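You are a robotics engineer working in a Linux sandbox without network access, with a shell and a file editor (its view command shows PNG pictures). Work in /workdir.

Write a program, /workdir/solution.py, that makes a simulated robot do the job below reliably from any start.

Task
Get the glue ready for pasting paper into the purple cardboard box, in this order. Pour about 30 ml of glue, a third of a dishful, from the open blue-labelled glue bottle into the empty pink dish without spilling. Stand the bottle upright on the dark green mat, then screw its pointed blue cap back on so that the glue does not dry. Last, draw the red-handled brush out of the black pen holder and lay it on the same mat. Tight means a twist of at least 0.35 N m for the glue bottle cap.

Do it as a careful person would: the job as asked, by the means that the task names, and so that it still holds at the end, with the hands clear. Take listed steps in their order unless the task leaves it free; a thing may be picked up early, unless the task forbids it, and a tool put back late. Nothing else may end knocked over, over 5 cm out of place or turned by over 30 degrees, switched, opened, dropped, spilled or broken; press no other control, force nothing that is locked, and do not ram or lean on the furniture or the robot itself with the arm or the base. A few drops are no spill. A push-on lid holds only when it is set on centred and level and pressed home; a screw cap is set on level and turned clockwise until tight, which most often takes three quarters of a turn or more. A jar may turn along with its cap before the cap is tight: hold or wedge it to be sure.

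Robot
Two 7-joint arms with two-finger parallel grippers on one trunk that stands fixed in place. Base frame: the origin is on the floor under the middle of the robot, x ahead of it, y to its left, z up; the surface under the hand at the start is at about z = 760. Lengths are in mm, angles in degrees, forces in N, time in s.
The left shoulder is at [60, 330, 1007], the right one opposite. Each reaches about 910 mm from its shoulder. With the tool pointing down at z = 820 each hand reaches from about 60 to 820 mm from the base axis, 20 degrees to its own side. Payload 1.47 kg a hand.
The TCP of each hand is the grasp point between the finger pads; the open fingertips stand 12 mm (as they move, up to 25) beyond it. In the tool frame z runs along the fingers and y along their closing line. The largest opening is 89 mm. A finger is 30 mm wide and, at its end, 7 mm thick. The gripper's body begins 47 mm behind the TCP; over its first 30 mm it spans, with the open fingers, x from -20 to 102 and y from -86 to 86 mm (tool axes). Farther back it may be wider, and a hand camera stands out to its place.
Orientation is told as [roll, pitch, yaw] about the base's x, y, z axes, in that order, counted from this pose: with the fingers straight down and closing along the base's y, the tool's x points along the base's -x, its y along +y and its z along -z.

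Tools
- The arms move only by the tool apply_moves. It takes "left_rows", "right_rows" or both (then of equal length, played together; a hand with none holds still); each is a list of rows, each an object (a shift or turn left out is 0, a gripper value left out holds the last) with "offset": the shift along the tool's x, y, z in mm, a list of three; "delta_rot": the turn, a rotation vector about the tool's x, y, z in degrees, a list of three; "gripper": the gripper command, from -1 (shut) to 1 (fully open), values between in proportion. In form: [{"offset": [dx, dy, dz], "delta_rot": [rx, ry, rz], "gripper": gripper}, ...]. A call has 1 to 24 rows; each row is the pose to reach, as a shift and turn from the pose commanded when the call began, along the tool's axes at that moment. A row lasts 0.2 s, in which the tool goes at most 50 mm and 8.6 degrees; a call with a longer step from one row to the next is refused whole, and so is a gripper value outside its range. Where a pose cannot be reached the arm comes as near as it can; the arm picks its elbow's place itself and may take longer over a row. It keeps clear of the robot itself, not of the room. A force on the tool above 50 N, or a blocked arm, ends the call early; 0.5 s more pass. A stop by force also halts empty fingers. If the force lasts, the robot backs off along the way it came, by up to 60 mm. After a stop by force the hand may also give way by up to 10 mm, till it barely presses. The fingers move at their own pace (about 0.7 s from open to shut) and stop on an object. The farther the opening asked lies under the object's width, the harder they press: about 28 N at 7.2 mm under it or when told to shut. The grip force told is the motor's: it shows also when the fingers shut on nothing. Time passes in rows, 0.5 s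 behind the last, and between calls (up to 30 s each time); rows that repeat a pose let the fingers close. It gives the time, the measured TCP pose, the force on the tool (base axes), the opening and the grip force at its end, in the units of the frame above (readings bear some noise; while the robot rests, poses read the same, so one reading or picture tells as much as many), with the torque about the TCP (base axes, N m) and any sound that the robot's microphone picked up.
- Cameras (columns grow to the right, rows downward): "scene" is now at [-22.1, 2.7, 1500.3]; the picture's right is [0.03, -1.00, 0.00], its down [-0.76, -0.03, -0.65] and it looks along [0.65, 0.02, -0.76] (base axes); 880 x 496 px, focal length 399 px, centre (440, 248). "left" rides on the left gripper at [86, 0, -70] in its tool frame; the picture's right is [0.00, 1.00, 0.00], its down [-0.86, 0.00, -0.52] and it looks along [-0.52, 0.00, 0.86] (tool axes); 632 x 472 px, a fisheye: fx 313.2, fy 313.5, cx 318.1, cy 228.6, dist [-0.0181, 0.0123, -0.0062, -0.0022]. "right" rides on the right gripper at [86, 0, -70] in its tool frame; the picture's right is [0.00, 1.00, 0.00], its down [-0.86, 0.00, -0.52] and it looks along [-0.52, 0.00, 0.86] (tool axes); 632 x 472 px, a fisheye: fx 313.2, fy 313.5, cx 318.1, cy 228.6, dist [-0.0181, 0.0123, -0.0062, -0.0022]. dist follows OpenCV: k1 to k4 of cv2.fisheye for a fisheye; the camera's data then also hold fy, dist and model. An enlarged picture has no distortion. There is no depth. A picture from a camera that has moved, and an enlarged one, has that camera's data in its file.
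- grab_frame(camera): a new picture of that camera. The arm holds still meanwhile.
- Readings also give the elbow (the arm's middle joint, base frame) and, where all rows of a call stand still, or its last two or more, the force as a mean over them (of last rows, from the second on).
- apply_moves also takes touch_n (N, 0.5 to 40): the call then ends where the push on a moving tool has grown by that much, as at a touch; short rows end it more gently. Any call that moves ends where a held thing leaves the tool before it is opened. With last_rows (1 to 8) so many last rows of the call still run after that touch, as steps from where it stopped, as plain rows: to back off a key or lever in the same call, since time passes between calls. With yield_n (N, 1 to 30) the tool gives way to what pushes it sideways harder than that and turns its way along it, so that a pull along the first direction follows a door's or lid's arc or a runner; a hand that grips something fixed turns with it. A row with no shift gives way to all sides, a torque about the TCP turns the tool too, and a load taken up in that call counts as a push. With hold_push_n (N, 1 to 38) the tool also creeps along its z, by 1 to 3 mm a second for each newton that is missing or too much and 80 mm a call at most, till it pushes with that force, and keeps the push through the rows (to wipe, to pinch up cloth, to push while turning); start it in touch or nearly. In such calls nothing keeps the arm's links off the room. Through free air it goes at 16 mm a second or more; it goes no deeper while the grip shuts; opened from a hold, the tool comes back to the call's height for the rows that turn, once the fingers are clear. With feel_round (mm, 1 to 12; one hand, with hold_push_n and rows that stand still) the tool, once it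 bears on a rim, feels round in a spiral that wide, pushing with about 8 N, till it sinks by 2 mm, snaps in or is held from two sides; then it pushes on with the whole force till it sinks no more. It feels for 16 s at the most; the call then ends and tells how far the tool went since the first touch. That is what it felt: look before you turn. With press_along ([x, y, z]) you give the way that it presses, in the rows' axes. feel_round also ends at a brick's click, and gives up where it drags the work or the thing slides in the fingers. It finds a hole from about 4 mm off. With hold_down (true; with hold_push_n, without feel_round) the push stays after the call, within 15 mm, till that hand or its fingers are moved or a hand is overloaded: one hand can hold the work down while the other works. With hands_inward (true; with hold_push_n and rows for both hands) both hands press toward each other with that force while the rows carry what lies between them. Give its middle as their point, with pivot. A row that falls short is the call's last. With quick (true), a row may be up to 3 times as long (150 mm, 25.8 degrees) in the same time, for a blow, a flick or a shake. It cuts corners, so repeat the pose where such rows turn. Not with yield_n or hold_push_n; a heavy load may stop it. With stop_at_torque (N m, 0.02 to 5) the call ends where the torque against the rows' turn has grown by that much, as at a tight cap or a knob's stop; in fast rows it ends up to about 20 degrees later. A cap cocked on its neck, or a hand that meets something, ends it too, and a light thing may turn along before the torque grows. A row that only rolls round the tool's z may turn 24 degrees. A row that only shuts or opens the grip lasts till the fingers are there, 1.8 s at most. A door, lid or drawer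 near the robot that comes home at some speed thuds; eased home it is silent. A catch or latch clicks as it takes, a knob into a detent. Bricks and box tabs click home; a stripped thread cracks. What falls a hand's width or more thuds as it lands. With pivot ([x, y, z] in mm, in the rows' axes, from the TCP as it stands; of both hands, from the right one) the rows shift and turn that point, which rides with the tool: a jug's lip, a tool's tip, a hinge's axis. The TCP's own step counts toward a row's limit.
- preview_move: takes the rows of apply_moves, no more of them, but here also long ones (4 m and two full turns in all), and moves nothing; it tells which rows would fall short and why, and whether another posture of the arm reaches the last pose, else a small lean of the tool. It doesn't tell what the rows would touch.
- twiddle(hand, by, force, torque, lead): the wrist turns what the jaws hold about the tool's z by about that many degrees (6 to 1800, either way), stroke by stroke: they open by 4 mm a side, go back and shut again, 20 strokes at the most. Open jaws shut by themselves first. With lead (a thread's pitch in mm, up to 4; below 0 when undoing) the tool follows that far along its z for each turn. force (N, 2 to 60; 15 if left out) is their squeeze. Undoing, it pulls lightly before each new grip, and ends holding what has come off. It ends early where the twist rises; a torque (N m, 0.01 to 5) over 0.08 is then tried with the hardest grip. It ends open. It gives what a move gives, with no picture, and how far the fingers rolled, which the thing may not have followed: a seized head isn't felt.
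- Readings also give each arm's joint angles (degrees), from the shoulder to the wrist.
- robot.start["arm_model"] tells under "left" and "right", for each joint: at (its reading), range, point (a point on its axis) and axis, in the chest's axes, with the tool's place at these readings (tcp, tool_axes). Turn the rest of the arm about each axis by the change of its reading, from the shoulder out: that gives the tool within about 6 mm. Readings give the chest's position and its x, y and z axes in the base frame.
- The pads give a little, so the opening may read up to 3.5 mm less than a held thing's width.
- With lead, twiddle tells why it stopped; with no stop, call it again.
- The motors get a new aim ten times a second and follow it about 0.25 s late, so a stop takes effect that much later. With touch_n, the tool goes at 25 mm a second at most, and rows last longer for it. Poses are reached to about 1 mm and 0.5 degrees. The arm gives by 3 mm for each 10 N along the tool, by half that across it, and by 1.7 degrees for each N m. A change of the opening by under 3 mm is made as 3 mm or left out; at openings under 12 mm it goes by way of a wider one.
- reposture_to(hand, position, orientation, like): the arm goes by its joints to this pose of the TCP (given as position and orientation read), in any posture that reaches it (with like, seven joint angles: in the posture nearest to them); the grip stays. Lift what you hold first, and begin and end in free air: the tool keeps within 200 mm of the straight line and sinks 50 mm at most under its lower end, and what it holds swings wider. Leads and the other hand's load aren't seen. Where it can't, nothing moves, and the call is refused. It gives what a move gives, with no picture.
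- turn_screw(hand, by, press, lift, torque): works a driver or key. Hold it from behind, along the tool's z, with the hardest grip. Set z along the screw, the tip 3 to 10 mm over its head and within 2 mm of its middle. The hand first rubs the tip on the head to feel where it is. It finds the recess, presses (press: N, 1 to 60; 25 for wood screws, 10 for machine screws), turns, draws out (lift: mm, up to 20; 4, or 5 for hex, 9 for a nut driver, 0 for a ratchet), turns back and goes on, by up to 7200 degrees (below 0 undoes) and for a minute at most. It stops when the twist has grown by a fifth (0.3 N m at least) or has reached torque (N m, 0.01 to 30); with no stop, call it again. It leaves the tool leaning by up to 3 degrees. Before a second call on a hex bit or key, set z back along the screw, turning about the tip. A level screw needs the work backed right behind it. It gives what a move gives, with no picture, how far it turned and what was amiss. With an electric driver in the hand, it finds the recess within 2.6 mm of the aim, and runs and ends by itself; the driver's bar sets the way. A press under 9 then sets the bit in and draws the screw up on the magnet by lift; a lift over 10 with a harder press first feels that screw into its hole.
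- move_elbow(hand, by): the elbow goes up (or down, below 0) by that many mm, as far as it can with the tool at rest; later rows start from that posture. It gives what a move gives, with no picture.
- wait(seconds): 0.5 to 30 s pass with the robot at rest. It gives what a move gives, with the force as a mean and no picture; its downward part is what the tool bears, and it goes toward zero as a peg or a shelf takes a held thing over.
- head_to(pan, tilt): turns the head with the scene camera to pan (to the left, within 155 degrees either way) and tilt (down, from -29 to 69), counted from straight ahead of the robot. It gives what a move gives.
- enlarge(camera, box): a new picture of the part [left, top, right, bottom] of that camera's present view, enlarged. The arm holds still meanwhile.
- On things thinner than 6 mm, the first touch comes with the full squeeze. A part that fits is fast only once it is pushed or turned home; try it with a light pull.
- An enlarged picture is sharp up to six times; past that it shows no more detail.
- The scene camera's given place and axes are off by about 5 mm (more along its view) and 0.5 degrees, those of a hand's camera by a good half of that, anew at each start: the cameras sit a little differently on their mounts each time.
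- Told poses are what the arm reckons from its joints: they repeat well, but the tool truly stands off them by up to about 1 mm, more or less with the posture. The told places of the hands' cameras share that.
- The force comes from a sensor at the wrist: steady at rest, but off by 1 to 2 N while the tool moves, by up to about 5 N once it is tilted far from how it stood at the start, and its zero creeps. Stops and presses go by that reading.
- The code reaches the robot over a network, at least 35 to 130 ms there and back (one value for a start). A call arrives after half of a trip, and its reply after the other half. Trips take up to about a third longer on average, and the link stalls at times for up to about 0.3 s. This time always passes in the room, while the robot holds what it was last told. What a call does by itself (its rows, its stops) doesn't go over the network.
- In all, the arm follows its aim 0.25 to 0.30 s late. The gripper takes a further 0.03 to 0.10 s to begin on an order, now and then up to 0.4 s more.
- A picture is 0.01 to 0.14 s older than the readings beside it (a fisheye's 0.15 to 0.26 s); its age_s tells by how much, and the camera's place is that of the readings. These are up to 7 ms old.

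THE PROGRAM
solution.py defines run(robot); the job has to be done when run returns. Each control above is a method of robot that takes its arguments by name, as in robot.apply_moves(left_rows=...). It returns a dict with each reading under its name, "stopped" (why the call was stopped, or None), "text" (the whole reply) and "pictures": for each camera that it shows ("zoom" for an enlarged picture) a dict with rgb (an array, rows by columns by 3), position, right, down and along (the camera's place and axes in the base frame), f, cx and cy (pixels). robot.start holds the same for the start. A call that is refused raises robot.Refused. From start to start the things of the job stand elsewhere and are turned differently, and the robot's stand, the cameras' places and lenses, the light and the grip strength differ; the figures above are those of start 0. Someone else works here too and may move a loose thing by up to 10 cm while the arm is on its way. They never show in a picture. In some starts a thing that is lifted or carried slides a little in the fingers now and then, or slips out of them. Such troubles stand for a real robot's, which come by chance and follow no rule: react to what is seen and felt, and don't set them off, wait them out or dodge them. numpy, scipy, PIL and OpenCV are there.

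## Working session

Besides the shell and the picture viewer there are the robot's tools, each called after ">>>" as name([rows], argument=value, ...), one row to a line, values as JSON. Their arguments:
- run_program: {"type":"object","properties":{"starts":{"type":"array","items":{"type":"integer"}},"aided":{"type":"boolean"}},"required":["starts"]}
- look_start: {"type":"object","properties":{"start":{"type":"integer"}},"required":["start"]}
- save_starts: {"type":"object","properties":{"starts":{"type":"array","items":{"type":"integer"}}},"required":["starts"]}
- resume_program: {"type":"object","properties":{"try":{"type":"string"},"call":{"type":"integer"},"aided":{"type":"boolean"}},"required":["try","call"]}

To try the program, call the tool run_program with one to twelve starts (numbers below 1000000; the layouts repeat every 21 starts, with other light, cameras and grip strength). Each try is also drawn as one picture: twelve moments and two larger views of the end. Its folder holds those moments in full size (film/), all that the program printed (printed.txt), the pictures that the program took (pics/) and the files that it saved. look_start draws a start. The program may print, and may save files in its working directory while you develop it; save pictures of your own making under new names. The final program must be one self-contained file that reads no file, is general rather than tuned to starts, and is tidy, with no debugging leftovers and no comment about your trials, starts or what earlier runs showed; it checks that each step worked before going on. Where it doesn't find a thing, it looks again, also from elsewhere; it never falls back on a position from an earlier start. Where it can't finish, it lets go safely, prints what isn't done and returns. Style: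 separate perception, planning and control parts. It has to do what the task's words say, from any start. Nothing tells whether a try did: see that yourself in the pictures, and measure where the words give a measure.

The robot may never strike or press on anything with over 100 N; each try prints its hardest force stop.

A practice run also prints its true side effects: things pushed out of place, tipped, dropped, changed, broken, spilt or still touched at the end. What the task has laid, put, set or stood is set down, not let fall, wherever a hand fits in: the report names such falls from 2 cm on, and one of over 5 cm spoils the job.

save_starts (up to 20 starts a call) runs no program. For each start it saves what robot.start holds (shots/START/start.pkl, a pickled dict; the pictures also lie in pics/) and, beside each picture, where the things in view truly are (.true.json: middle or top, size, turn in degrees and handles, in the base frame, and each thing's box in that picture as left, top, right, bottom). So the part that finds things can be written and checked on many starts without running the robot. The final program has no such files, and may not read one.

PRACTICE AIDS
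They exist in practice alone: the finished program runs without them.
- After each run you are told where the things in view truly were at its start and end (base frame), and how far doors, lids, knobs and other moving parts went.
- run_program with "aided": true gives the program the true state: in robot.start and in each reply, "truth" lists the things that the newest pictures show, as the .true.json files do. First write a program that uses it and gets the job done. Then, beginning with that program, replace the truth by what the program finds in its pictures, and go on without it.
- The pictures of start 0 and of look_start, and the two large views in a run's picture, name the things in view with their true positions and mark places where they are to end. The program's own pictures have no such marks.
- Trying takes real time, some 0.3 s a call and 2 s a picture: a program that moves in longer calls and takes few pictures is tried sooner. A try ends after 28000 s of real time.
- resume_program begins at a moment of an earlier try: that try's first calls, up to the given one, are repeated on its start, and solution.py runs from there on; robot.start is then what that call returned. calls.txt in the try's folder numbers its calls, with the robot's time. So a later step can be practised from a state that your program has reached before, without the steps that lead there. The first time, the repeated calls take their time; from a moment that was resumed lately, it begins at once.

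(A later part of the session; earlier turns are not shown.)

```bash
cd /workdir; cat parts/3_planning.py
```

```text
# ======================================================================== planning

GRIP_HEIGHT = 72.0      # where the bottle is taken for pouring
STEADY_HEIGHT = 55.0    # where it is held while the cap goes on
CARRY_HEIGHT = 58.0     # of the bottle's foot above the table
WANTED = 30.0           # ml of glue
ENOUGH = 27.0
LOOK_TILT = 55.0        # too little for glue to run, and the hand's camera sees the dish
MOST_TILT = 104.0
POUR_ROLL = 50.0        # the hand's place round the bottle, from straight above it
CAP_LEAN = 15.0         # a leaning hand reaches farther
STROKE = 60.0           # of the cap between two grips
THREAD_PITCH = 3.0
BRUSH_GRIP = 40.0       # from the end of the handle
BRUSH_SLANT = 60.0      # of the fingers to the brush
BOTTLE_SPOT = np.array([49.0, 170.0, 0.0])    # on the mat, from its near right corner
BRUSH_SPOT = np.array([45.0, 44.0, 0.0])      # of the handle's end

Block = namedtuple('Block', 'x y half_x half_y radius top')


def post(foot, radius, height):
    return Block(foot[0], foot[1], 0, 0, radius, foot[2] + height)


def slab(x_from, x_to, y_from, y_to, top):
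    return Block((x_from + x_to) / 2, (y_from + y_to) / 2, (x_to - x_from) / 2, (y_to - y_from) / 2, 0, top)


class Scene:
    """What has been seen on the table, and the room that it takes."""

    def __init__(self):
        self.mat = None
        self.box_front = None
        self.bystanders = []
        self.feet = {}
        self.bottle_top = RING      # or CAP_ON
        self.cap = None             # its pose, while it is loose
        self.brush = None

    def note(self, shape, pose):
        self.feet[shape.name] = self.grounded(pose[:3, 3])
        if shape is CAP:
            self.cap = pose

    def cap_is_fallen(self):
        return self.cap is not None and self.cap[2, 2] < 0.5

    def bottle_in_place(self):
        return apart(self.feet[BOTTLE.name], place(self.mat, BOTTLE_SPOT)) < 30

    def brush_in_place(self):
        ends = (self.brush.end, self.brush.end + self.brush.length * self.brush.direction)
        return lies_flat(self.brush) and all(self.on_mat(end) for end in ends)

    def on_mat(self, point):
        x, y, _ = place(np.linalg.inv(self.mat), point)
        return 0 < x < MAT_DEPTH and 0 < y < MAT_WIDTH

    def grounded(self, point):
        """The point brought to the height of what lies under it."""
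        return np.append(point[:2], MAT_TOP if self.on_mat(point) else TABLE)

    def blocks(self, leave_out=()):
        x, y = self.mat[:2, 3]
        blocks = [slab(150, 3000, -3000, 3000, TABLE - 4),
                  Block(-70, 0, 0, 0, 100, 1700),                 # the robot's mast
                  Block(60, 330, 0, 0, 65, 1060), Block(60, -330, 0, 0, 65, 1060),   # and shoulders
                  slab(x + 340, 3000, -3000, 3000, 3000),         # the wall behind the mat
                  slab(x - 35, 3000, -3000, y - 35, TABLE + 45),  # craft things beside the mat,
                  slab(x - 40, 3000, -3000, y - 120, TABLE + 75),  # the taller the farther off
                  slab(x + 150, 3000, -3000, y - 10, TABLE + 112)]
        if self.box_front is not None:
            (front, right), (_, left) = self.box_front
            blocks.append(slab(front - 10, front + 190, right - 15, left + 15, TABLE + 285))
        blocks += [post(foot, 32, 118) for foot in self.bystanders]
        if self.bottle_top is CAP_ON:
            leave_out = (*leave_out, CAP.name)
        sizes = {BOTTLE.name: (BOTTLE_RADIUS + 4, BOTTLE_HEIGHT + 32), CAP.name: (CAP_RADIUS, CAP_HEIGHT),
                 DISH.name: (DISH_RADIUS, DISH_HEIGHT)}
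        return blocks + [post(foot, *sizes[name]) for name, foot in self.feet.items() if name not in leave_out]


def gripper_balls(opening):
    """Balls (x, y, z, radius in the tool's frame) that cover the gripper and its camera."""
    half = opening / 2
    sides = ((half + 4, 9, 12), (half + 7, -10, 15), (half + 17, -36, 17), (half / 2 + 36, -62, 20), (14, -105, 36))
    middle = [(0, 0, -70, 26), (0, 0, -145, 42), (0, 0, -185, 44), (0, 0, -235, 50),
              (-42, 0, -90, 24), (88, 0, -76, 24), (55, 0, -105, 14)]
    return np.array([(0, sign * y, z, radius) for sign in (1, -1) for y, z, radius in sides] + middle, float)


def load_balls(hold, heights, radii):
    """Balls along the axis of a thing whose pose in the tool's frame is hold."""
    return np.column_stack([place(hold, np.outer(heights, Z)), radii])


def bottle_balls(hold):
    return load_balls(hold, (24, 50, 80, 108, 138), (29, 28, 28, 22, 13))


def clearance(centres, radii, blocks, others):
    """The least gap between each set of balls and the blocks or the other balls."""
    gap = np.full(len(centres), np.inf)
    for block in blocks:
        across = np.abs(centres[..., :2] - block[:2]) - block[2:4]
        side = np.linalg.norm(np.maximum(across, 0), axis=-1) + np.minimum(across.max(-1), 0) - block.radius
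        above = centres[..., 2] - block.top
        outside = np.hypot(np.maximum(side, 0), np.maximum(above, 0)) + np.minimum(np.maximum(side, above), 0)
        gap = np.minimum(gap, (outside - radii).min(1))
    for *centre, radius in others:
        gap = np.minimum(gap, (np.linalg.norm(centres - centre, axis=-1) - radii).min(1) - radius)
    return gap


class Arm:
    """The kinematics of one arm, worked for many postures at once."""

    def __init__(self, model, chest):
        self.rest = np.array(model['at'], float)
        self.low, self.high = np.array(model['range'], float).T
        self.points = place(chest, model['point'])
        self.axes = unit(model['axis']) @ chest[:3, :3].T
        tool = shift(model['tcp'])
        tool[:3, :3] = np.array(model['tool_axes']).T
        self.tool = chest @ tool

    def forward(self, postures):
        """The tool's pose, and a point on and the direction of each joint's axis."""
        frame = np.tile(np.eye(4), (len(postures), 1, 1))
        points, axes = np.zeros((2, len(postures), 7, 3))
        for i, (point, axis) in enumerate(zip(self.points, self.axes)):
            points[:, i] = frame[:, :3, :3] @ point + frame[:, :3, 3]
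            axes[:, i] = frame[:, :3, :3] @ axis
            spin = Rotation.from_rotvec(np.outer(postures[:, i] - self.rest[i], axis), degrees=True)
            frame[:, :3, :3] = frame[:, :3, :3] @ spin.as_matrix()
            frame[:, :3, 3] = points[:, i] - frame[:, :3, :3] @ point
        return frame @ self.tool, points, axes

    def solve(self, postures, goals, rounds):
        """The nearest postures that reach the goals, what they miss by, and how nimble they are."""
        for done in range(rounds + 1):
            tool, points, axes = self.forward(postures)
            miss = np.hstack([(goals[..., :3, 3] - tool[:, :3, 3]) / 300, np.radians(turn_between(tool, goals))])
            jacobian = np.dstack([np.cross(axes, tool[:, None, :3, 3] - points) / 300, axes])
            square = np.swapaxes(jacobian, 1, 2) @ jacobian
            if done < rounds:
                change = np.degrees(jacobian @ np.linalg.solve(square + 1e-4 * np.eye(6), miss[..., None]))[..., 0]
                change /= np.maximum(1, np.abs(change).max(1, keepdims=True) / 25)
                postures = np.clip(postures + change, self.low, self.high)
        return postures, 300 * np.linalg.norm(miss, axis=1), np.sqrt(np.abs(np.linalg.eigvalsh(square)[:, 0]))

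    def balls(self, postures, tool_balls):
        """Centres and radii of balls that cover the arm from the elbow on, with those in the tool."""
        tool, points, axes = self.forward(postures)
        wrist, elbow = points[:, 5], points[:, 3]
        back = axes[:, 4] * np.sum((elbow - wrist) * axes[:, 4], axis=1, keepdims=True)
        links = [elbow, wrist + 40 * axes[:, 5], wrist - 40 * axes[:, 5]]
        links += [wrist + part * back for part in (0.22, 0.44, 0.66, 0.88)]
        hand = tool_balls[:, :3] @ np.swapaxes(tool[:, :3, :3], 1, 2) + tool[:, None, :3, 3]
        return np.hstack([np.stack(links, axis=1), hand]), np.append([72, 48, 48, 66, 62, 58, 58], tool_balls[:, 3])

    def body(self, posture, opening):
        """The balls of one posture, as an obstacle for the other arm."""
        centres, radii = self.balls(np.array([posture], float), gripper_balls(opening))
        return np.column_stack([centres[0], radii])


Obstacles = namedtuple('Obstacles', 'blocks balls')
Plan = namedtuple('Plan', 'merit first last choices')


class Ways:
    """A bundle of alternative ways for one arm, which grows stage by stage and keeps its best.

    A way's room is the least of its margins to obstacles, joint limits and singular postures,
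    each as a share of what is ample; its travel is the joints' turning in degrees.
    """

    KEPT = 120

    def __init__(self, arm, postures, poses):
        self.arm = arm
        self.first = self.postures = np.array(postures, float)
        self.poses = np.array(poses, float)
        self.room = np.ones(len(self.first))
        self.travel = np.zeros(len(self.first))
        self.choices = [()] * len(self.first)

    @classmethod
    def leaping(cls, arm, posture, options, goal, tool_balls, obstacles):
        """Ways that begin by moving the joints from a posture to any that reaches goal(option)."""
        spread = np.random.default_rng(0).uniform(-1, 1, (36, 7))
        seeds = (40, -15, -20, 115, 0, 30, 0) + spread * (70, 65, 70, 30, 90, 80, 130)
        goals = np.repeat([goal(option) for option in options], len(seeds), axis=0)
        postures, miss, _ = arm.solve(np.tile(seeds, (len(options), 1)), goals, 24)
        ways = cls(arm, postures, goals)
        ways.choices = [(option,) for option in options for _ in seeds]
        ways._take(np.flatnonzero(miss < 1))
        for part in np.linspace(0.125, 1, 8):
            ways._check(posture + part * (ways.postures - posture), tool_balls, obstacles, limits=part == 1)
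        ways.travel += 0.5 * np.abs(ways.postures - posture).sum(1)
        ways._take(np.flatnonzero(ways.room > 0))
        return ways

    def _take(self, index):
        for name in ('first', 'postures', 'poses', 'room', 'travel'):
            setattr(self, name, getattr(self, name)[index])
        self.choices = [self.choices[i] for i in index]

    def _check(self, postures, tool_balls, obstacles, limits=True):
        if len(postures) == 0:
            return
        gap = clearance(*self.arm.balls(postures, tool_balls), *obstacles)
        self.room = np.minimum(self.room, np.where(gap > 0, gap / 25 + 0.2, -1))
        if limits:
            margin = np.minimum(postures - self.arm.low, self.arm.high - postures).min(1)
            self.room = np.minimum(self.room, (margin - 5) / 20)

    def merits(self):
        return self.room - self.travel / 2500

    def branch(self, options):
        """Go on from the best ways of each choice so far with each of the options."""
        counts, ranks = {}, np.zeros(len(self.choices))
        for i in np.argsort(-self.merits()):
            ranks[i] = counts[self.choices[i]] = counts.get(self.choices[i], 0) + 1
        self._take(np.repeat(np.argsort(0.15 * ranks - self.merits())[:self.KEPT], len(options)))
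        self.choices = [choice + (option,) for choice, option in zip(self.choices, itertools.cycle(options))]
        return self

    def go(self, corners, tool_balls, obstacles):
        """Follow the poses corners(*choices) as the robot would, and drop the ways that fail."""
        known = {choice: corners(*choice) for choice in set(self.choices)}
        for leg in range(len(next(iter(known.values()), ()))):
            if not self.choices:
                break
            goals = np.array([known[choice][leg] for choice in self.choices])
            count = steps_between(self.poses, goals, 70, 20)
            for i in range(1, count + 1):
                postures, miss, nimble = self.arm.solve(self.postures, blend(self.poses, goals, i / count), 3)
                self.travel += np.abs(postures - self.postures).sum(1)
                self.room = np.minimum(self.room, np.where(miss < 3, (nimble - 0.08) / 0.2, -1))
                self._check(postures, tool_balls, obstacles)
                self.postures = postures
            self.poses = goals
            self._take(np.flatnonzero(self.room > 0))
        return self

    def best(self):
        if not self.choices:
            return None
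        i = int(np.argmax(self.merits()))
        return Plan(self.merits()[i], self.first[i], self.postures[i], self.choices[i])


def aim(point, heading, lean, roll=0.0):
    """The tool at a point, leaning from straight down toward a heading; roll 180 puts the camera on top."""
    return shift(point) @ turn(Z, heading) @ turn(Y, -lean) @ TOOL_DOWN @ turn(Z, roll)


def raised(pose, height):
    return shift(height * Z) @ pose


def drawn_back(pose, distance):
    """The pose moved level, against the way that the fingers point."""
    return shift(-distance * unit(pose[:3, 2] * [1, 1, 0])) @ pose


def on_fingertips(pose, height):
    """The pose raised or lowered until the lower corner of its fingertips is at a height."""
    return raised(pose, height - place(pose, [(-15, 0, 25), (15, 0, 25)])[:, 2].min())


def gripped(tool, pose):
    """The pose in the tool's frame of a thing that the pads have pushed to their middle."""
    hold = np.linalg.inv(tool) @ pose
    return shift(-hold[1, 3] * Y) @ hold


def bottle_grip(foot, heading):
    return aim(foot + GRIP_HEIGHT * Z, heading, 65, 180) @ shift(-3 * Z)


def bottle_approach(foot, heading):
    """Poses from which to look at the bottle, far and near, and the pose that takes it."""
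    grip = bottle_grip(foot, heading)
    return [raised(drawn_back(grip, 120), 170), drawn_back(grip, 95), grip]


NOMINAL_HOLD = np.linalg.inv(bottle_grip(np.zeros(3), 0))


def pouring(dish, style, tilt, hold, lip_height=None):
    """The tool's pose with the bottle's lip over the dish; style is the pour's heading and side."""
    heading, side = style
    if lip_height is None:
        drop = BOTTLE_HEIGHT * np.cos(np.radians(tilt)) + 15 * np.sin(np.radians(tilt))
        lip_height = max(DISH_HEIGHT + 37, drop + 42)
    bottle = (shift(dish + lip_height * Z) @ turn(Z, heading) @ shift(-3 * X) @ turn(Y, tilt)
              @ shift([-NECK_RADIUS, 0, -BOTTLE_HEIGHT]) @ turn(Z, side * POUR_ROLL))
    return bottle @ np.linalg.inv(hold)


def upright_over(dish, style, hold):
    return pouring(dish, style, 0, hold, BOTTLE_HEIGHT + CARRY_HEIGHT)


def looking_over(dish, style, hold):
    return pouring(dish, style, LOOK_TILT, hold, 165)


def tipping(dish, style, tilt, hold):
    """The way from the look at the dish to a tilt."""
    return [pouring(dish, style, between, hold) for between in np.linspace(LOOK_TILT + 5, tilt, 5)]


def bottle_landing(spot, heading, hold):
    """Poses that bring the bottle before the spot, over it and onto it."""
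    down = shift(spot) @ turn(Z, heading) @ np.linalg.inv(hold)
    over = raised(down, CARRY_HEIGHT - 5)
    return [drawn_back(over, 70), over, down]


def backing_off(grip):
    return [drawn_back(grip, 90), raised(drawn_back(grip, 120), 170)]


POUR_STYLES = list(itertools.product(range(-180, 180, 20), (1, -1)))
LANDING_HEADINGS = range(-60, 61, 15)


def add_pour(ways, scene, hold, others):
    """Extend ways that hold the bottle by pouring into the dish and coming upright again."""
    dish, held = scene.feet[DISH.name], np.vstack([gripper_balls(52), bottle_balls(hold)])

    def corners(*choices):
        style = choices[-1]
        ends = [upright_over(dish, style, hold), looking_over(dish, style, hold)]
        return ends + [pouring(dish, style, tilt, hold) for tilt in (65, 83, MOST_TILT)] + ends[::-1]

    return ways.branch(POUR_STYLES).go(corners, held, Obstacles(scene.blocks([BOTTLE.name]), others))


def add_landing(ways, scene, hold, others):
    """Extend ways that hold the bottle by standing it on the mat and backing off."""
    spot, blocks = place(scene.mat, BOTTLE_SPOT), scene.blocks([BOTTLE.name])
    ways.branch(LANDING_HEADINGS).go(lambda *choices: bottle_landing(spot, choices[-1], hold)[:2],
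                                     np.vstack([gripper_balls(52), bottle_balls(hold)]), Obstacles(blocks, others))
    return ways.go(lambda *choices: [down := bottle_landing(spot, choices[-1], hold)[2], *backing_off(down)],
                   gripper_balls(89), Obstacles(blocks, others))


def ways_to_bottle(arm, posture, scene, others):
    """Ways to look at the bottle, take it from the side and lift it."""
    foot, empty = scene.feet[BOTTLE.name], gripper_balls(89)
    around, without = Obstacles(scene.blocks(), others), Obstacles(scene.blocks([BOTTLE.name]), others)
    ways = Ways.leaping(arm, posture, range(-180, 180, 15), lambda heading: bottle_approach(foot, heading)[0],
                        empty, around)
    ways.go(lambda heading: bottle_approach(foot, heading)[1:], empty, without)
    return ways.go(lambda heading: [raised(bottle_grip(foot, heading), CARRY_HEIGHT)], gripper_balls(52), without)


def plan_bottle(arm, posture, scene, to_pour, others):
    """A plan to take the bottle, pour from it if that is still to do, and stand it on the mat."""
    ways = ways_to_bottle(arm, posture, scene, others)
    if to_pour:
        add_pour(ways, scene, NOMINAL_HOLD, others)
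    return add_landing(ways, scene, NOMINAL_HOLD, others).best()


def first_tilt(weight):
    """The tilt at which a bottle of this weight gives a small first portion."""
    return float(np.clip(84 - 7 * (weight - 1.7), 72, 84.5))


def next_tilt(tilt, poured):
    """The tilt for the next portion; the steps shrink as the dish fills, since thick glue lags."""
    return min(MOST_TILT, tilt + float(np.clip((WANTED - poured) / 12, 0.3, 2.5)))


def cap_grip(foot, heading):
    """The pose that takes the cap by its ribbed skirt."""
    return aim(foot + 12.6 * Z, heading, CAP_LEAN, 180) @ shift(-18 * Z)


def cap_looks(foot, heading):
    """Two poses from which to see the cap from different sides."""
    return [raised(cap_grip(foot, heading + offset), 55) for offset in (35, -35)]


NOMINAL_CAP_HOLD = np.linalg.inv(cap_grip(np.zeros(3), 0))


def over_mouth(bottle, heading, height, hold=NOMINAL_CAP_HOLD):
    """The pose that has the cap's foot at a height above the bottle's mouth."""
    return shift(bottle + (BOTTLE_HEIGHT + height) * Z) @ turn(Z, heading) @ np.linalg.inv(hold)


def neck_approach(bottle, heading, hold=NOMINAL_CAP_HOLD):
    """Poses that bring the cap over the bottle, to where the hand's camera sees the neck past it."""
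    return [drawn_back(over_mouth(bottle, heading, 60, hold), distance) for distance in (55, 12)]


def carrying(grip, bottle):
    """Poses that lift the cap and keep it low until it has to rise before the bottle."""
    ahead = (bottle - grip[:3, 3]) * [1, 1, 0]
    spare, lifted = np.linalg.norm(ahead) - 220, raised(grip, 55)
    return [lifted, shift(spare * unit(ahead)) @ lifted if spare > 0 else raised(grip, 210)]


def screwing(pose, axis, angle):
    """Poses that turn a cap clockwise about an upright axis and follow its thread down."""
    return [raised(turn_about(axis, Z, -part) @ pose, -part * THREAD_PITCH / 360)
            for part in np.linspace(0, angle, int(angle / 4) + 2)[1:]]


def add_screwing(ways, scene, others):
    """Extend ways that hold the cap by carrying it to the bottle and turning it there."""
    bottle, balls = scene.feet[BOTTLE.name], gripper_balls(38)
    facing = round(azimuth(bottle - ways.arm.points[0]))
    ways.branch([facing + (offset if facing < 0 else -offset) for offset in (10, 20)])
    ways.go(lambda *choices: neck_approach(bottle, choices[-1]), balls, Obstacles(scene.blocks([CAP.name]), others))
    turns = ((STROKE / 2, 10), (STROKE / 2, -12), (-STROKE / 2, -12), (0, -12), (0, 60))
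    return ways.go(lambda *choices: [over_mouth(bottle, choices[-1] + angle, height) for angle, height in turns],
                   balls, Obstacles(scene.blocks([CAP.name, BOTTLE.name]), others))


def plan_cap(arm, posture, scene, others):
    """A plan to look at the cap, take it from above and screw it on."""
    foot, balls = scene.feet[CAP.name], gripper_balls(60)
    around = Obstacles(scene.blocks([CAP.name]), others)

    def corners(heading):
        grip = cap_grip(foot, heading)
        return [*cap_looks(foot, heading), raised(grip, 55), raised(grip, 12), *carrying(grip, scene.feet[BOTTLE.name])]

    ways = Ways.leaping(arm, posture, range(-180, 180, 15), lambda heading: raised(cap_grip(foot, heading), 200),
                        balls, around)
    return add_screwing(ways.go(corners, balls, around), scene, others).best()


def plan_tightening(arm, posture, scene, others):
    """A plan to screw down a cap that is on the bottle already."""
    ways = Ways.leaping(arm, posture, [0], lambda heading: neck_approach(scene.feet[BOTTLE.name], heading)[0],
                        gripper_balls(60), Obstacles(scene.blocks([CAP.name]), others))
    return add_screwing(ways, scene, others).best()


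# Ways to take a stray cap: the tool's heading from the nozzle's side, its lean and roll, and by how
# much it then turns the cap up. Those without a turn only fetch the cap to where there is more room.
Pickup = namedtuple('Pickup', 'heading lean roll righting')
FALLEN_PICKUPS = (Pickup(0, 32, 0, 90), Pickup(0, 56, 180, 90), Pickup(0, 0, 0, 0), Pickup(0, 0, 180, 0))
UPRIGHT_PICKUPS = tuple(Pickup(heading, CAP_LEAN, 180, 0) for heading in range(-180, 180, 20))


def stray_cap_grip(scene, pickup):
    """The pose that takes a stray cap by its skirt."""
    skirt, heading = place(scene.cap, SKIRT_MIDDLE * Z), azimuth(-scene.cap[:3, 2]) + pickup.heading
    grip = aim(skirt, heading, pickup.lean, pickup.roll) @ shift(-14 * Z)
    return on_fingertips(grip, scene.feet[CAP.name][2] + 2.5)


def fetching(scene, pickup, spot, spin):
    """Poses that lift the stray cap, turn it toward upright and bring it to a spot."""
    grip, skirt = stray_cap_grip(scene, pickup), place(scene.cap, SKIRT_MIDDLE * Z)

    def on_the_way(part, height):
        turned = turn(Z, part * spin) @ turn(np.cross(scene.cap[:3, 2], Z) + 1e-6 * X, part * pickup.righting)
        return on_fingertips(shift(skirt + part * (spot - skirt)) @ turned @ shift(-skirt) @ grip, spot[2] + height)

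    return [raised(grip, 55), on_the_way(0.5, 60), on_the_way(1, 55), on_the_way(1, 12)]


def plan_fetching_cap(arm, posture, scene, spot, others):
    """A plan to take a cap that has fallen over or stands too close to something, and stand it on a spot."""
    balls, around = gripper_balls(50), Obstacles(scene.blocks([CAP.name]), others)
    ways = Ways.leaping(arm, posture, FALLEN_PICKUPS if scene.cap_is_fallen() else UPRIGHT_PICKUPS,
                        lambda pickup: raised(stray_cap_grip(scene, pickup), 150), balls, around)
    ways.travel += [0 if pickup.righting else 2500 for pickup, in ways.choices]
    ways.go(lambda pickup: [raised(stray_cap_grip(scene, pickup), 5)], balls, around)
    ways.branch(range(-210, 211, 30))
    return ways.go(lambda pickup, spin: fetching(scene, pickup, spot, spin), balls, around).best()


def screwing_body(arm, posture, bottle, heading):
    """The balls that an arm over the bottle takes up in the course of a stroke."""
    goals = np.array([over_mouth(bottle, heading + angle, -13) for angle in (-STROKE / 2, 0, STROKE / 2)])
    postures, _, _ = arm.solve(np.tile(posture, (len(goals), 1)), goals, 10)
    return np.vstack([arm.body(posture, 38) for posture in postures])


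def stepping_back(grip):
    """Poses that take the steadying hand out from under the other one."""
    near = drawn_back(grip @ shift(-40 * Z), 45)
    return [near, raised(drawn_back(near, 70), 90)]


def steadying(foot, heading):
    """Poses that lead to a hold on the standing bottle which leaves its neck free."""
    grip = aim(foot + STEADY_HEIGHT * Z, heading, 55) @ shift(-10 * Z)
    return [*stepping_back(grip)[::-1], grip]


def plan_steadying(arm, posture, scene, others, others_later):
    """A plan to hold the bottle, clear of the other arm as it waits and as it later turns the cap."""
    foot, blocks = scene.feet[BOTTLE.name], scene.blocks([CAP.name, BOTTLE.name])
    ways = Ways.leaping(arm, posture, range(-70, 71, 10), lambda heading: steadying(foot, heading)[0],
                        gripper_balls(89), Obstacles(scene.blocks([CAP.name]), others))
    ways.go(lambda heading: steadying(foot, heading)[1:], gripper_balls(76), Obstacles(blocks, others))
    ways.go(lambda heading: steadying(foot, heading)[2:], gripper_balls(52), Obstacles(blocks, others_later))
    return ways.best()


def brush_pose(rod):
    """A pose at the end of the brush's handle, with z toward the bristles."""
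    return frame_along(rod.end, rod.direction)


def brush_grip(rod, style):
    """The pose that takes the handle; style is the side from which it comes and the tool's roll."""
    side, roll = style
    grip = (brush_pose(rod) @ shift(BRUSH_GRIP * Z) @ turn(Z, side) @ turn(Y, BRUSH_SLANT) @ turn(Z, roll)
            @ shift(-11 * Z))
    return on_fingertips(grip, MAT_TOP + 10) if lies_flat(rod) else grip


def brush_styles(rod, roll):
    """The grips that come from above: for a lying brush, only the one with its pads upright."""
    styles = sorted(((side, roll) for side in range(0, 360, 10)), key=lambda style: brush_grip(rod, style)[2, 2])
    return styles[:1] if lies_flat(rod) else [style for style in styles if brush_grip(rod, style)[2, 2] < -0.2]


def brush_approach(rod, style):
    grip = brush_grip(rod, style)
    return [raised(grip @ shift(-120 * Z), 60), grip @ shift(-70 * Z), grip]


def drawing_out(rod, grip):
    """Poses that ease the brush off the holder's rim and draw it out, or lift it where it lies."""
    if lies_flat(rod):
        return [raised(grip, 10), raised(grip, 150)]
    foot = rod.end + BRUSH_LENGTH * rod.direction
    easing = turn_about(foot, np.cross(Z, rod.direction) + 1e-6 * X, angle_between(-rod.direction, Z) / 3)
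    out = -easing[:3, :3] @ rod.direction
    return [shift(length * out) @ easing @ grip for length in (12, 155)]


def brush_landing(spot, heading, hold):
    """Poses that bring the brush down with its end on the spot, its bristles a little lower."""
    along = hold[:3, 2]
    across = unit(np.cross(along, Z))
    level = np.eye(4)
    level[:3, :3] = along, across, np.cross(along, across)
    down = turn(Z, heading) @ turn(Y, 4) @ level
    down = on_fingertips(shift(spot - place(down, hold[:3, 3])) @ down, spot[2])
    return [shift([-50, -40, 190]) @ down, raised(down, 70), raised(down, 18), down]


def add_laying(ways, scene, hold, others):
    """Extend ways that hold the brush by bringing it down to the mat."""
    spot, around = place(scene.mat, BRUSH_SPOT), Obstacles(scene.blocks(), others)
    held = np.vstack([gripper_balls(28), load_balls(hold, np.linspace(80, BRUSH_LENGTH - 8, 6), [10] * 6)])
    ways.branch(range(5, 36, 10)).go(lambda *choices: brush_landing(spot, choices[-1], hold)[:2], held, around)
    return ways.go(lambda *choices: brush_landing(spot, choices[-1], hold)[2:3], gripper_balls(28), around)


def plan_brush(arm, posture, scene, roll, others):
    """A plan to take the brush by its handle, draw it out and lay it down."""
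    rod, around, balls = scene.brush, Obstacles(scene.blocks(), others), gripper_balls(40)
    styles = brush_styles(rod, roll)
    ways = Ways.leaping(arm, posture, styles, lambda style: brush_approach(rod, style)[0], balls, around)
    ways.go(lambda style: brush_approach(rod, style)[1:] + drawing_out(rod, brush_grip(rod, style)), balls, around)
    return add_laying(ways, scene, np.linalg.inv(brush_grip(rod, styles[0])) @ brush_pose(rod), others).best()
```

```bash
cd /workdir; sed -n 1,330p parts/4_control.py
```

```text
# ========================================================================= control

Pace = namedtuple('Pace', 'step angle')    # of one row
BRISK, CAREFUL, FEELING = Pace(40, 8), Pace(22, 5), Pace(1.5, 1)
ROWS_PER_CALL = 20
ROUNDS = 14
PARKING_POSTURE = (52, -63, -38, 120, -36, 113, -163)
LOOKOUT_POSTURE = (62, -27, -24, 120, -11, 85, -138)
TIGHT = 0.35    # N m
STEPS = ('pour the glue', 'stand the bottle on the mat', 'screw the cap on', 'lay the brush on the mat')


class Rig:
    """The robot and its latest readings."""

    def __init__(self, robot):
        self.robot = robot
        self.readings = dict(robot.start)

    def call(self, control, **arguments):
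        try:
            reply = getattr(self.robot, control)(**arguments)
        except self.robot.Refused as refusal:
            raise Trouble(f'{control} was refused: {refusal}') from None
        self.readings.update(reply)
        return reply


class Camera:
    def __init__(self, rig, name):
        self.rig, self.name = rig, name
        self.gains = colour_gains(rig.robot.start['pictures'][name])
        self.offset = np.zeros(3)
        self.latest = None

    def view(self):
        self.rig.call('wait', seconds=0.5)
        picture = self.rig.call('grab_frame', camera=self.name)['pictures'][self.name]
        self.latest = View(picture, self.gains, self.offset)
        return self.latest

    def correct(self, error):
        """Allow from now on for the latest view having shown things too near by error."""
        self.offset = self.offset + self.latest.axes @ error

    def closer(self, view, point, radius):
        """The surroundings of a point in the present view, enlarged if they are small in it."""
        if radius * view.scale(point) > view.size[1] / 3:
            return view
        reply = self.rig.call('enlarge', camera=self.name, box=view.box_round(point, radius))
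        close = View(reply['pictures']['zoom'], self.gains)
        close.origin = view.origin
        return close

    def find(self, view, shape, scene, near=None):
        """The pose of a thing on the table in the present view, or None."""
        feet = [pose[:3, 3] for pose, score in candidates(view, shape) if score > shape.least_score / 3]
        best = Sighting(None, shape.least_score)
        for foot in [foot for foot in feet if near is None or apart(foot, near) < 150][:3]:
            close = self.closer(view, foot + shape.middle * Z, 1.8 * shape.size)
            best = likeliest([best, fit_resting(close, shape, scene.grounded(foot))])
            if best.score > shape.least_score + 0.17:
                break
        return best.pose

    def find_top(self, view, shape, foot, span):
        """The bottle's foot as told from the shape on its top in the present view, or None."""
        close = self.closer(view, foot + shape.middle * Z, 45)
        pose, score = fit_standing(close, shape, foot, 3, span)
        return pose[:3, 3] if score > shape.least_score else None


class Hand:
    """One arm with its gripper and its camera."""

    def __init__(self, rig, name):
        self.rig, self.name = rig, name
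        self.side = 1 if name == 'left' else -1
        chest = shift(rig.readings['chest position'])
        chest[:3, :3] = np.array(rig.readings['chest axes']).T
        self.arm = Arm(rig.readings['arm_model'][name], chest)
        self.camera = Camera(rig, name)

    def reading(self, name):
        return np.array(self.rig.readings[f'{self.name}_{name}'], float)

    @property
    def pose(self):
        return pose_from_reading(self.reading('position'), self.reading('orientation'))

    @property
    def posture(self):
        return self.reading('joint angles')

    @property
    def opening(self):
        return float(self.reading('opening'))

    def body(self):
        return self.arm.body(self.posture, self.opening)

    def ways(self):
        return Ways(self.arm, [self.posture], [self.pose])

    def rest(self, seconds):
        self.rig.call('wait', seconds=seconds)

    def twist(self):
        """The torque on the resting hand about the upright."""
        self.rest(0.5)
        return self.reading('wrist_torque')[2]

    def play(self, rows, **options):
        return self.rig.call('apply_moves', **{f'{self.name}_rows': rows}, **options)['stopped']

    def move(self, corners, pace=BRISK, **stop):
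        """Go through the poses; true if the touch or twist named in stop ended the move."""
        poses = subdivide(self.pose, corners, *pace)
        for first in range(0, len(poses), ROWS_PER_CALL):
            part = poses[first:first + ROWS_PER_CALL]
            steps = np.linalg.inv(self.pose) @ part
            stopped = self.play([{'offset': step[:3, 3].tolist(), 'delta_rot': turn_between(np.eye(4), step).tolist()}
                                 for step in steps], **stop)
            if stopped and stop and 'asked' in stopped:
                return True
            if stopped:
                raise Trouble(stopped)
            if np.linalg.norm((self.pose - part[-1])[:3, 3]) > 10:
                raise Trouble(f'the {self.name} hand fell short of its goal')
        return False

    def settle(self, pose):
        """Go to a pose, and make up for what a long move leaves over."""
        self.move([pose], CAREFUL)
        if np.linalg.norm((self.pose - pose)[:3, 3]) > 0.5:
            self.move([pose], CAREFUL)

    def feel_down(self, depth, force=3):
        """Sink until something is touched; false if nothing was within the depth."""
        return self.move([raised(self.pose, -depth)], FEELING, touch_n=force)

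    def leap(self, pose, posture):
        reply = self.rig.call('reposture_to', hand=self.name, position=pose[:3, 3].tolist(),
                              orientation=orientation_reading(pose), like=[float(angle) for angle in posture])
        if reply['stopped']:
            raise Trouble(reply['stopped'])

    def open_to(self, opening):
        self.play([{'gripper': min(1.0, opening / 44.4 - 1)}])

    def shut_on(self, name, width):
        self.play([{'gripper': -1.0}])
        if abs(self.opening - width) > 4:
            raise Trouble(f'the fingers missed the {name}')

    def park(self):
        parking = aim((300, 480 * self.side, 1120), 0, 0)
        if apart(self.pose[:3, 3], parking[:3, 3]) > 20:
            self.leap(parking, PARKING_POSTURE)

    def let_go(self):
        """Set down whatever is still between the pads, and draw the hand back."""
        if self.reading('finger_force') > 5 and self.opening > 2:
            self.feel_down(self.pose[2, 3] - TABLE)
        self.open_to(self.opening + 25)
        if self.pose[2, 3] < TABLE + 300:
            back = self.pose @ shift(-80 * Z)
            self.move([back, shift([-40, 0, max(0, TABLE + 270 - back[2, 3])]) @ back], CAREFUL)


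class Load:
    """A thing between a hand's pads; a marker on it tells the hand's camera how far it slides."""

    def __init__(self, hand, name, marker, hold):
        self.hand, self.name, self.marker, self.hold = hand, name, marker, hold
        self.width = hand.opening
        self.seen = self._see(hold, 0)
        if self.seen is None:
            raise Trouble(f'the {name} is not between the fingers as planned')

    def in_hand(self):
        return abs(self.hand.opening - self.width) < 3

    def _see(self, expected, doubt):
        """The marker's pose in the tool's frame, or None; expected holds unless another fits better by doubt."""
        camera, tool = self.hand.camera, self.hand.pose
        view = camera.closer(camera.view(), place(tool @ expected, self.marker.middle * Z), 1.4 * self.marker.size)
        seen, score = fit_held(view, self.marker, tool, expected)
        if score < self.marker.least_score:
            return None
        return seen if score > likeness(view, self.marker, tool @ expected) + doubt else expected

    def follow(self):
        """Bring the hold up to date; false if the marker does not show."""
        seen = self._see(self.seen, 0.18)
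        if seen is not None:
            self.hold, self.seen = seen @ np.linalg.inv(self.seen) @ self.hold, seen
        return seen is not None

    def check(self):
        """The thing's present pose in the tool's frame."""
        if not (self.follow() and self.in_hand()):
            raise Trouble(f'the {self.name} has slipped')
        return self.hold


class Memory:
    """Close looks at things, each of which overrules the look from afar for as long as that shows no change."""

    def __init__(self):
        self.afar, self.close = {}, {}

    def weigh(self, name, point, sighting):
        """What to go by, now that a sighting from afar has put a thing at a point."""
        if name not in self.afar or apart(self.afar[name], point) > 5:
            self.afar[name], self.close[name] = point, sighting
        return self.close[name]


def required(plan, purpose):
    if plan is None:
        raise Trouble(f'no clear way to {purpose}')
    return plan


class Job:
    """The steps of the job; each can be begun anew from a fresh look at the table."""

    def __init__(self, robot):
        self.rig = Rig(robot)
        self.head = Camera(self.rig, 'scene')
        self.hands = [Hand(self.rig, 'left'), Hand(self.rig, 'right')]
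        self.scene = Scene()
        self.memory = Memory()
        self.poured = 0.0
        self.tilt = None        # of the last portion
        self.cap_spot = None    # where the cap last stood
        self.tight = False
        self.brush_laid = False

    def work(self):
        """Do the first step that is seen to be open, until none is; gives the steps that are left."""
        actions, done = (self.handle_bottle, self.handle_bottle, self.screw_cap, self.lay_brush), 0
        for _ in range(ROUNDS):
            try:
                done = self.steps_done()
                if done == len(STEPS):
                    break
                actions[done]()
            except Trouble as trouble:
                print(f'Trouble: {trouble}')
                self.clear_hands()
        return STEPS[done:]

    def steps_done(self):
        """How many steps hold, from the first on, by a fresh look at the table."""
        if self.poured < ENOUGH:
            self.survey(BOTTLE, DISH)
            return 0
        self.survey(BOTTLE, CAP)
        if not self.scene.bottle_in_place():
            return 1
        self.tight = self.tight and self.scene.bottle_top is CAP_ON
        if not self.tight:
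            return 2
        self.spot_brush()
        return 4 if self.brush_laid and self.scene.brush_in_place() else 3

    def other(self, hand):
        return self.hands[hand is self.hands[0]]

    def choose(self, planner, *variants):
        """The hand that has the best plan and that plan, or None; each variant is the planner's further arguments."""
        plans = [(hand, planner(hand.arm, hand.posture, self.scene, *variant, self.other(hand).body()))
                 for hand in self.hands for variant in variants or [()]]
        return max((pair for pair in plans if pair[1]), key=lambda pair: pair[1].merit, default=None)

    def clear_hands(self):
        for hand in sorted(self.hands, key=lambda hand: -hand.pose[2, 3]):
            for action in (hand.let_go, hand.park):
                try:
                    action()
                except Trouble as trouble:
                    print(f'Trouble while letting go: {trouble}')

    # ---------------------------------------------------------------- looking round

    def lookouts(self):
        """Cameras that have been brought to one place after another from which the table shows."""
        for hand in self.hands:
            hand.park()
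        for pan, tilt in ((0, 52), (25, 58), (-25, 58)):
            self.rig.call('head_to', pan=pan, tilt=tilt)
            yield self.head
        for hand in self.hands:
            hand.leap(aim((400, 150 * hand.side, 1090), 0, 0), LOOKOUT_POSTURE)
            try:
                yield hand.camera
            finally:
                hand.park()

    def survey(self, *needed):
        """Find the mat and the things on the table anew, from more places while one is missing."""
        scene = self.scene = Scene()
        with closing(self.lookouts()) as cameras:
            for camera in cameras:
                view = camera.view()
                if scene.mat is None:
                    scene.mat = find_mat(view)
                    if scene.mat is None:
                        continue
                    scene.box_front = find_box_front(view)
                    scene.bystanders = find_bystanders(view, scene.mat)
                if all([shape.name in scene.feet or self.locate(camera, view, shape) for shape in (BOTTLE, DISH, CAP)]):
                    return
        missing = ['mat'] if scene.mat is None else [shape.name for shape in needed if shape.name not in scene.feet]
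        if missing:
            raise Trouble('cannot find the ' + ' and the '.join(missing))

    def locate(self, camera, view, shape):
        """Note where a thing is; false if the view does not show it."""
        scene = self.scene
        if shape is CAP and self.cap_spot is not None and BOTTLE.name in scene.feet:
            if camera.find_top(view, CAP_ON, scene.feet[BOTTLE.name], 4) is not None:
                scene.feet[CAP.name], scene.bottle_top = scene.feet[BOTTLE.name], CAP_ON
                return True
        pose = camera.find(view, shape, scene)
        if pose is not None:
```

```bash
cd /workdir; sed -n 331,640p parts/4_control.py
```

```text
            scene.note(shape, self.memory.weigh(shape.name, pose[:3, 3], pose))
        return pose is not None

    def spot_brush(self):
        with closing(self.lookouts()) as cameras:
            for camera in cameras:
                view = camera.closer(camera.view(), place(self.scene.mat, (80, -60, 0)), 320)
                rod = find_brush(view, self.scene.mat)
                if rod is not None:
                    self.scene.brush = self.memory.weigh('brush', rod.end, rod)
                    return
        raise Trouble('cannot find the brush')

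    def confirm(self, hand, shape, leeway=35):
        """Find a thing with the hand's camera; it must be about as it was last seen."""
        scene, view = self.scene, hand.camera.view()
        expected, fallen = scene.feet[shape.name], scene.cap_is_fallen()
        pose = hand.camera.find(view, shape, scene, expected)
        if pose is not None:
            self.memory.close[shape.name] = pose
            scene.note(shape, pose)
        if pose is None or apart(pose[:3, 3], expected) > leeway or scene.cap_is_fallen() != fallen:
            raise Trouble(f'the {shape.name} is no longer as it was seen')
        return view, scene.feet[shape.name]

    # ------------------------------------------------------------------- the bottle

    def handle_bottle(self):
        """Take the bottle, pour what is still wanting, and stand it on the mat."""
        to_pour = self.poured < ENOUGH
        hand, plan = required(self.choose(plan_bottle, (to_pour,)), 'handle the bottle')
        bottle, weight = self.take_bottle(hand, plan)
        try:
            if to_pour:
                self.pour(hand, bottle, weight)
        finally:
            if bottle.in_hand():
                self.stand_bottle(hand, bottle)

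    def take_bottle(self, hand, plan):
        """Take the bottle from the side and lift it; gives it as a load, and its weight."""
        heading = plan.choices[0]
        hand.open_to(89)
        hand.leap(bottle_approach(self.scene.feet[BOTTLE.name], heading)[0], plan.first)
        _, foot = self.confirm(hand, BOTTLE)
        hand.move([bottle_approach(foot, heading)[1]])
        self.confirm(hand, BOTTLE, 14)
        hand.move([bottle_grip(foot, heading)], CAREFUL)
        hand.rest(2)
        unloaded = hand.reading('ft_force')[2]
        hand.shut_on(BOTTLE.name, 2 * BOTTLE_RADIUS - 1)
        marker = HELD_CAP_ON if self.scene.bottle_top is CAP_ON else HELD_RING
        bottle = Load(hand, BOTTLE.name, marker, gripped(hand.pose, shift(foot) @ turn(Z, heading)))
        hand.move([raised(hand.pose, CARRY_HEIGHT)], CAREFUL)
        hand.rest(2)
        weight = unloaded - hand.reading('ft_force')[2]
        if (hand.pose @ bottle.check())[2, 3] < foot[2] + CARRY_HEIGHT - 15:
            raise Trouble('the bottle has slid down in the fingers')
        return bottle, weight

    def pour(self, hand, bottle, weight):
        """Bring the bottle over the dish and pour; if the dish has been moved, go after it."""
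        for _ in range(3):
            hold, dish, others = bottle.check(), self.scene.feet[DISH.name], self.other(hand).body()
            ways = add_landing(add_pour(hand.ways(), self.scene, hold, others), self.scene, hold, others)
            style = required(ways.best(), 'pour').choices[0]
            hand.move([upright_over(dish, style, hold), looking_over(dish, style, hold)], CAREFUL)
            try:
                if self.pour_portions(hand, bottle, weight, style):
                    return
            finally:
                if bottle.in_hand():
                    hand.move([looking_over(dish, style, bottle.hold), upright_over(dish, style, bottle.hold)], CAREFUL)
        raise Trouble('the dish does not stay in one place')

    def pour_portions(self, hand, bottle, weight, style):
        """Pour in portions, with a look into the dish before each; false if the dish is not as planned."""
        planned = self.scene.feet[DISH.name]
        for _ in range(12):
            hold = bottle.check()
            view, dish = self.confirm(hand, DISH, 150)
            if apart(dish, planned) > 35:
                return False
            self.poured = glue_in_dish(hand.camera.closer(view, dish + DISH_HEIGHT * Z, 60), dish)
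            if self.poured >= ENOUGH:
                return True
            self.tilt = first_tilt(weight) if self.tilt is None else next_tilt(self.tilt, self.poured)
            way = tipping(dish, style, self.tilt, hold)
            hand.move(way, CAREFUL)
            hand.rest(5)
            hand.move(way[-2::-1], CAREFUL)
            hand.rest(3)    # for the thread of glue to break
            hand.move([looking_over(dish, style, hold)], CAREFUL)
            hand.rest(4)    # for the pool to level
        raise Trouble('too little glue comes out')

    def stand_bottle(self, hand, bottle):
        """Set the bottle on the mat, and learn from its known place how far off the head's camera sees."""
        bottle.follow()
        hold = bottle.hold
        ways = add_landing(hand.ways(), self.scene, hold, self.other(hand).body())
        heading = required(ways.best(), 'the mat').choices[0]
        hand.move(bottle_landing(place(self.scene.mat, BOTTLE_SPOT), heading, hold)[:1], CAREFUL)
        corner = find_mat_corner(hand.camera.view(), self.scene.mat)
        spot = place(self.scene.mat, corner + BOTTLE_SPOT)
        hand.move(bottle_landing(spot, heading, hold)[1:2], CAREFUL)
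        bottle.follow()
        hand.move([raised(bottle_landing(spot, heading, bottle.hold)[2], 15)], CAREFUL)
        if not hand.feel_down(45):
            raise Trouble('the bottle did not meet the mat')
        hand.open_to(89)
        hand.move(backing_off(hand.pose), CAREFUL)
        self.survey(BOTTLE)
        error = (spot - self.scene.feet[BOTTLE.name]) * [1, 1, 0]
        self.head.correct(error if apart(error, corner) < 20 else corner)

    # ---------------------------------------------------------------------- the cap

    def screw_cap(self):
        if self.scene.bottle_top is CAP_ON:
            hand, heading = self.return_to_cap()
        elif not self.scene.cap_is_fallen() and (choice := self.choose(plan_cap)):
            hand, heading = self.put_cap_on(*choice)
        else:
            self.fetch_cap()
            return
        self.tighten(hand, heading)
        hand.move([raised(hand.pose, 75)], CAREFUL)
        self.release_bottle(self.other(hand))
        hand.move([shift([-120, 0, 40]) @ hand.pose])

    def fetch_cap(self):
        """Stand a stray cap up where it last stood."""
        spot = self.scene.feet[CAP.name] if self.cap_spot is None else self.cap_spot
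        hand, plan = required(self.choose(plan_fetching_cap, (spot,)), 'fetch the cap')
        pickup, spin = plan.choices
        hand.open_to(50)
        hand.leap(raised(stray_cap_grip(self.scene, pickup), 150), plan.first)
        for height in (70, 0):
            self.confirm(hand, CAP)
            hand.settle(raised(stray_cap_grip(self.scene, pickup), height))
        hand.shut_on(CAP.name, 2 * CAP_RADIUS - 1)
        hand.move(fetching(self.scene, pickup, spot, spin), CAREFUL)
        hand.let_go()

    def put_cap_on(self, hand, plan):
        """Take the cap and start it on the steadied bottle; gives the hand and its heading there."""
        heading, bottle = plan.choices[1], self.scene.feet[BOTTLE.name]
        cap = self.take_cap(hand, plan)
        way = [raised(hand.pose, 10), *carrying(hand.pose, bottle), *neck_approach(bottle, heading, cap.hold)]
        hand.move(way, CAREFUL)
        try:
            self.steady_bottle(hand, heading)
            if not any(self.seat_cap(hand, cap, heading) for _ in range(3)):
                raise Trouble('the cap does not go on the neck')
        except Trouble:
            if cap.in_hand():
                self.release_bottle(self.other(hand))
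                hand.move([raised(hand.pose, 20), *way[::-1]], CAREFUL)
            raise
        return hand, heading

    def return_to_cap(self):
        """Go to a cap that is on the bottle but not yet tight; gives the hand and its heading there."""
        hand, plan = required(self.choose(plan_tightening), 'reach the cap')
        (first_heading, heading), foot = plan.choices, self.scene.feet[BOTTLE.name]
        hand.open_to(50)
        hand.leap(neck_approach(foot, first_heading)[0], plan.first)
        hand.move(neck_approach(foot, heading), CAREFUL)
        self.steady_bottle(hand, heading)
        foot = self.find_neck(hand)
        hand.move([over_mouth(foot, heading, 40)], CAREFUL)
        hand.settle(over_mouth(foot, heading, -11))
        return hand, heading

    def take_cap(self, hand, plan):
        """Take the cap, learning from several looks at it where the hand's camera truly sits."""
        heading, feet = plan.choices[0], self.scene.feet
        hand.open_to(60)
        hand.leap(raised(cap_grip(feet[CAP.name], heading), 200), plan.first)
        _, foot = self.confirm(hand, CAP)
        sightings = []
        for pose in cap_looks(foot, heading):
            hand.move([pose])
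            view, foot = self.confirm(hand, CAP, 15)
            sightings.append((view, foot + CAP.middle * Z))
        middle, hand.camera.offset = calibration(*zip(*sightings))
        feet[CAP.name] = middle - CAP.middle * Z
        hand.move([raised(cap_grip(feet[CAP.name], heading), 55)])
        _, self.cap_spot = self.confirm(hand, CAP, 8)
        hand.move([raised(cap_grip(self.cap_spot, heading), 15)], CAREFUL)
        hand.settle(cap_grip(self.cap_spot, heading))
        hand.shut_on(CAP.name, 2 * CAP_RADIUS - 1)
        return Load(hand, CAP.name, HELD_CAP, gripped(hand.pose, shift(self.cap_spot) @ turn(Z, heading)))

    def find_neck(self, hand):
        """Where the bottle stands, told from its top under the hand."""
        scene = self.scene
        foot = hand.camera.find_top(hand.camera.view(), scene.bottle_top, scene.feet[BOTTLE.name], 9)
        if foot is None:
            raise Trouble('the bottle is no longer where it was seen')
        scene.feet[BOTTLE.name] = foot
        return foot

    def steady_bottle(self, hand, heading):
        """Have the free hand hold the bottle while the other screws."""
        helper, foot = self.other(hand), self.find_neck(hand)
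        turning = screwing_body(hand.arm, hand.posture, foot, heading)
        plan = required(plan_steadying(helper.arm, helper.posture, self.scene, hand.body(), turning), 'hold the bottle')
        helper.open_to(76)
        helper.leap(steadying(foot, plan.choices[0])[0], plan.first)
        helper.move([steadying(foot, plan.choices[0])[1]], CAREFUL)
        foot = self.find_neck(hand)
        helper.settle(steadying(foot, plan.choices[0])[2])
        helper.shut_on(BOTTLE.name, 2 * BOTTLE_RADIUS - 1)

    def release_bottle(self, helper):
        if apart(helper.pose[:3, 3], self.scene.feet[BOTTLE.name]) < 150:
            helper.open_to(76)
            helper.move(stepping_back(helper.pose), CAREFUL)
        helper.park()

    def seat_cap(self, hand, cap, heading):
        """Set the cap level on the neck and give it a first stroke; if it sticks, lift it off again."""
        hand.settle(over_mouth(self.find_neck(hand), heading + STROKE / 2, 45, cap.check()))
        foot, hold = self.find_neck(hand), cap.check()
        hand.move([over_mouth(foot, heading + STROKE / 2, 12, hold)], CAREFUL)
        hand.settle(over_mouth(foot, heading + STROKE / 2, 6, hold))

        def depth():
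            return foot[2] + BOTTLE_HEIGHT - (hand.pose @ hold)[2, 3]

        hand.feel_down(24)
        if depth() < 7:
            hand.play([{}] * 3, hold_push_n=8, feel_round=4, press_along=(-hand.pose[2, :3]).tolist())
        seated = hand.pose
        if 7 <= depth() < 16:
            axis = self.scene.feet[BOTTLE.name] = self.scene.grounded((seated @ hold)[:3, 3])
            if not hand.move(screwing(seated, axis, STROKE), CAREFUL, stop_at_torque=TIGHT):
                return True
        hand.move([seated, raised(seated, 60)], CAREFUL)
        return False

    def tighten(self, hand, heading):
        """Turn the cap clockwise, stroke by stroke, until it bears more than the tight twist."""
        axis = self.scene.feet[BOTTLE.name]
        hand.open_to(2 * CAP_RADIUS + 10)
        for _ in range(14):
            back = (heading + STROKE / 2 - azimuth(hand.pose[:3, 2]) + 180) % 360 - 180
            hand.move([turn_about(axis, Z, angle) @ hand.pose for angle in np.linspace(0, back, 9)[1:]])
            hand.shut_on(CAP.name, 2 * CAP_RADIUS - 1)
            slack, twist = hand.twist(), 0.0
            if hand.move(screwing(hand.pose, axis, STROKE), CAREFUL, stop_at_torque=TIGHT):
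                for _ in range(12):
                    hand.move(screwing(hand.pose, axis, 2.5))
                    twist = max(twist, hand.twist() - slack)
                    if twist > TIGHT + 0.15:
                        break
            hand.open_to(2 * CAP_RADIUS + 10)
            self.tight = twist > TIGHT + 0.06
            if self.tight:
                return
        raise Trouble('the cap does not get tight')

    # -------------------------------------------------------------------- the brush

    def lay_brush(self):
        hand, plan = required(self.choose(plan_brush, (0,), (180,)), 'handle the brush')
        style, heading = plan.choices
        rod = self.scene.brush
        hand.open_to(40)
        hand.leap(brush_approach(rod, style)[0], plan.first)
        for nearness in (0, 1):
            rod = self.measure_brush(hand, rod, brush_approach(rod, style)[nearness])
        hand.move(brush_approach(rod, style)[1:], CAREFUL)
        if lies_flat(rod):
            hand.feel_down(25)
            hand.move([raised(hand.pose, 1.5)])
        hand.shut_on('brush', 9)
        way = brush_landing(place(self.scene.mat, BRUSH_SPOT), heading, np.linalg.inv(hand.pose) @ brush_pose(rod))
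        for corners in (drawing_out(rod, hand.pose), way[:3]):
            hand.move(corners, CAREFUL)
            if hand.opening < 4:
                raise Trouble('the brush has slipped')
        if not hand.feel_down(30):
            raise Trouble('the brush did not meet the mat')
        self.brush_laid = hand.opening > 4
        hand.open_to(28)
        hand.move([raised(hand.pose, 70), way[0]], CAREFUL)

    def measure_brush(self, hand, rod, pose):
        """The brush's handle as seen from both sides of a pose."""
        strokes = []
        for side in (-28, 28):
            hand.move([pose @ shift(side * Y)])
            strokes.append(stroke_near(hand.camera.view(), rod))
        if None not in strokes:
            seen = rod_from_strokes(strokes, rod)
            if np.linalg.norm(seen.end - rod.end) < 60 and angle_between(seen.direction, rod.direction) < 30:
                self.memory.close['brush'] = seen
                return seen
        raise Trouble('the brush is no longer where it was seen')


def run(robot):
    left = Job(robot).work()
    print('Not done: ' + '; '.join(left) if left else 'All steps are done.')
```

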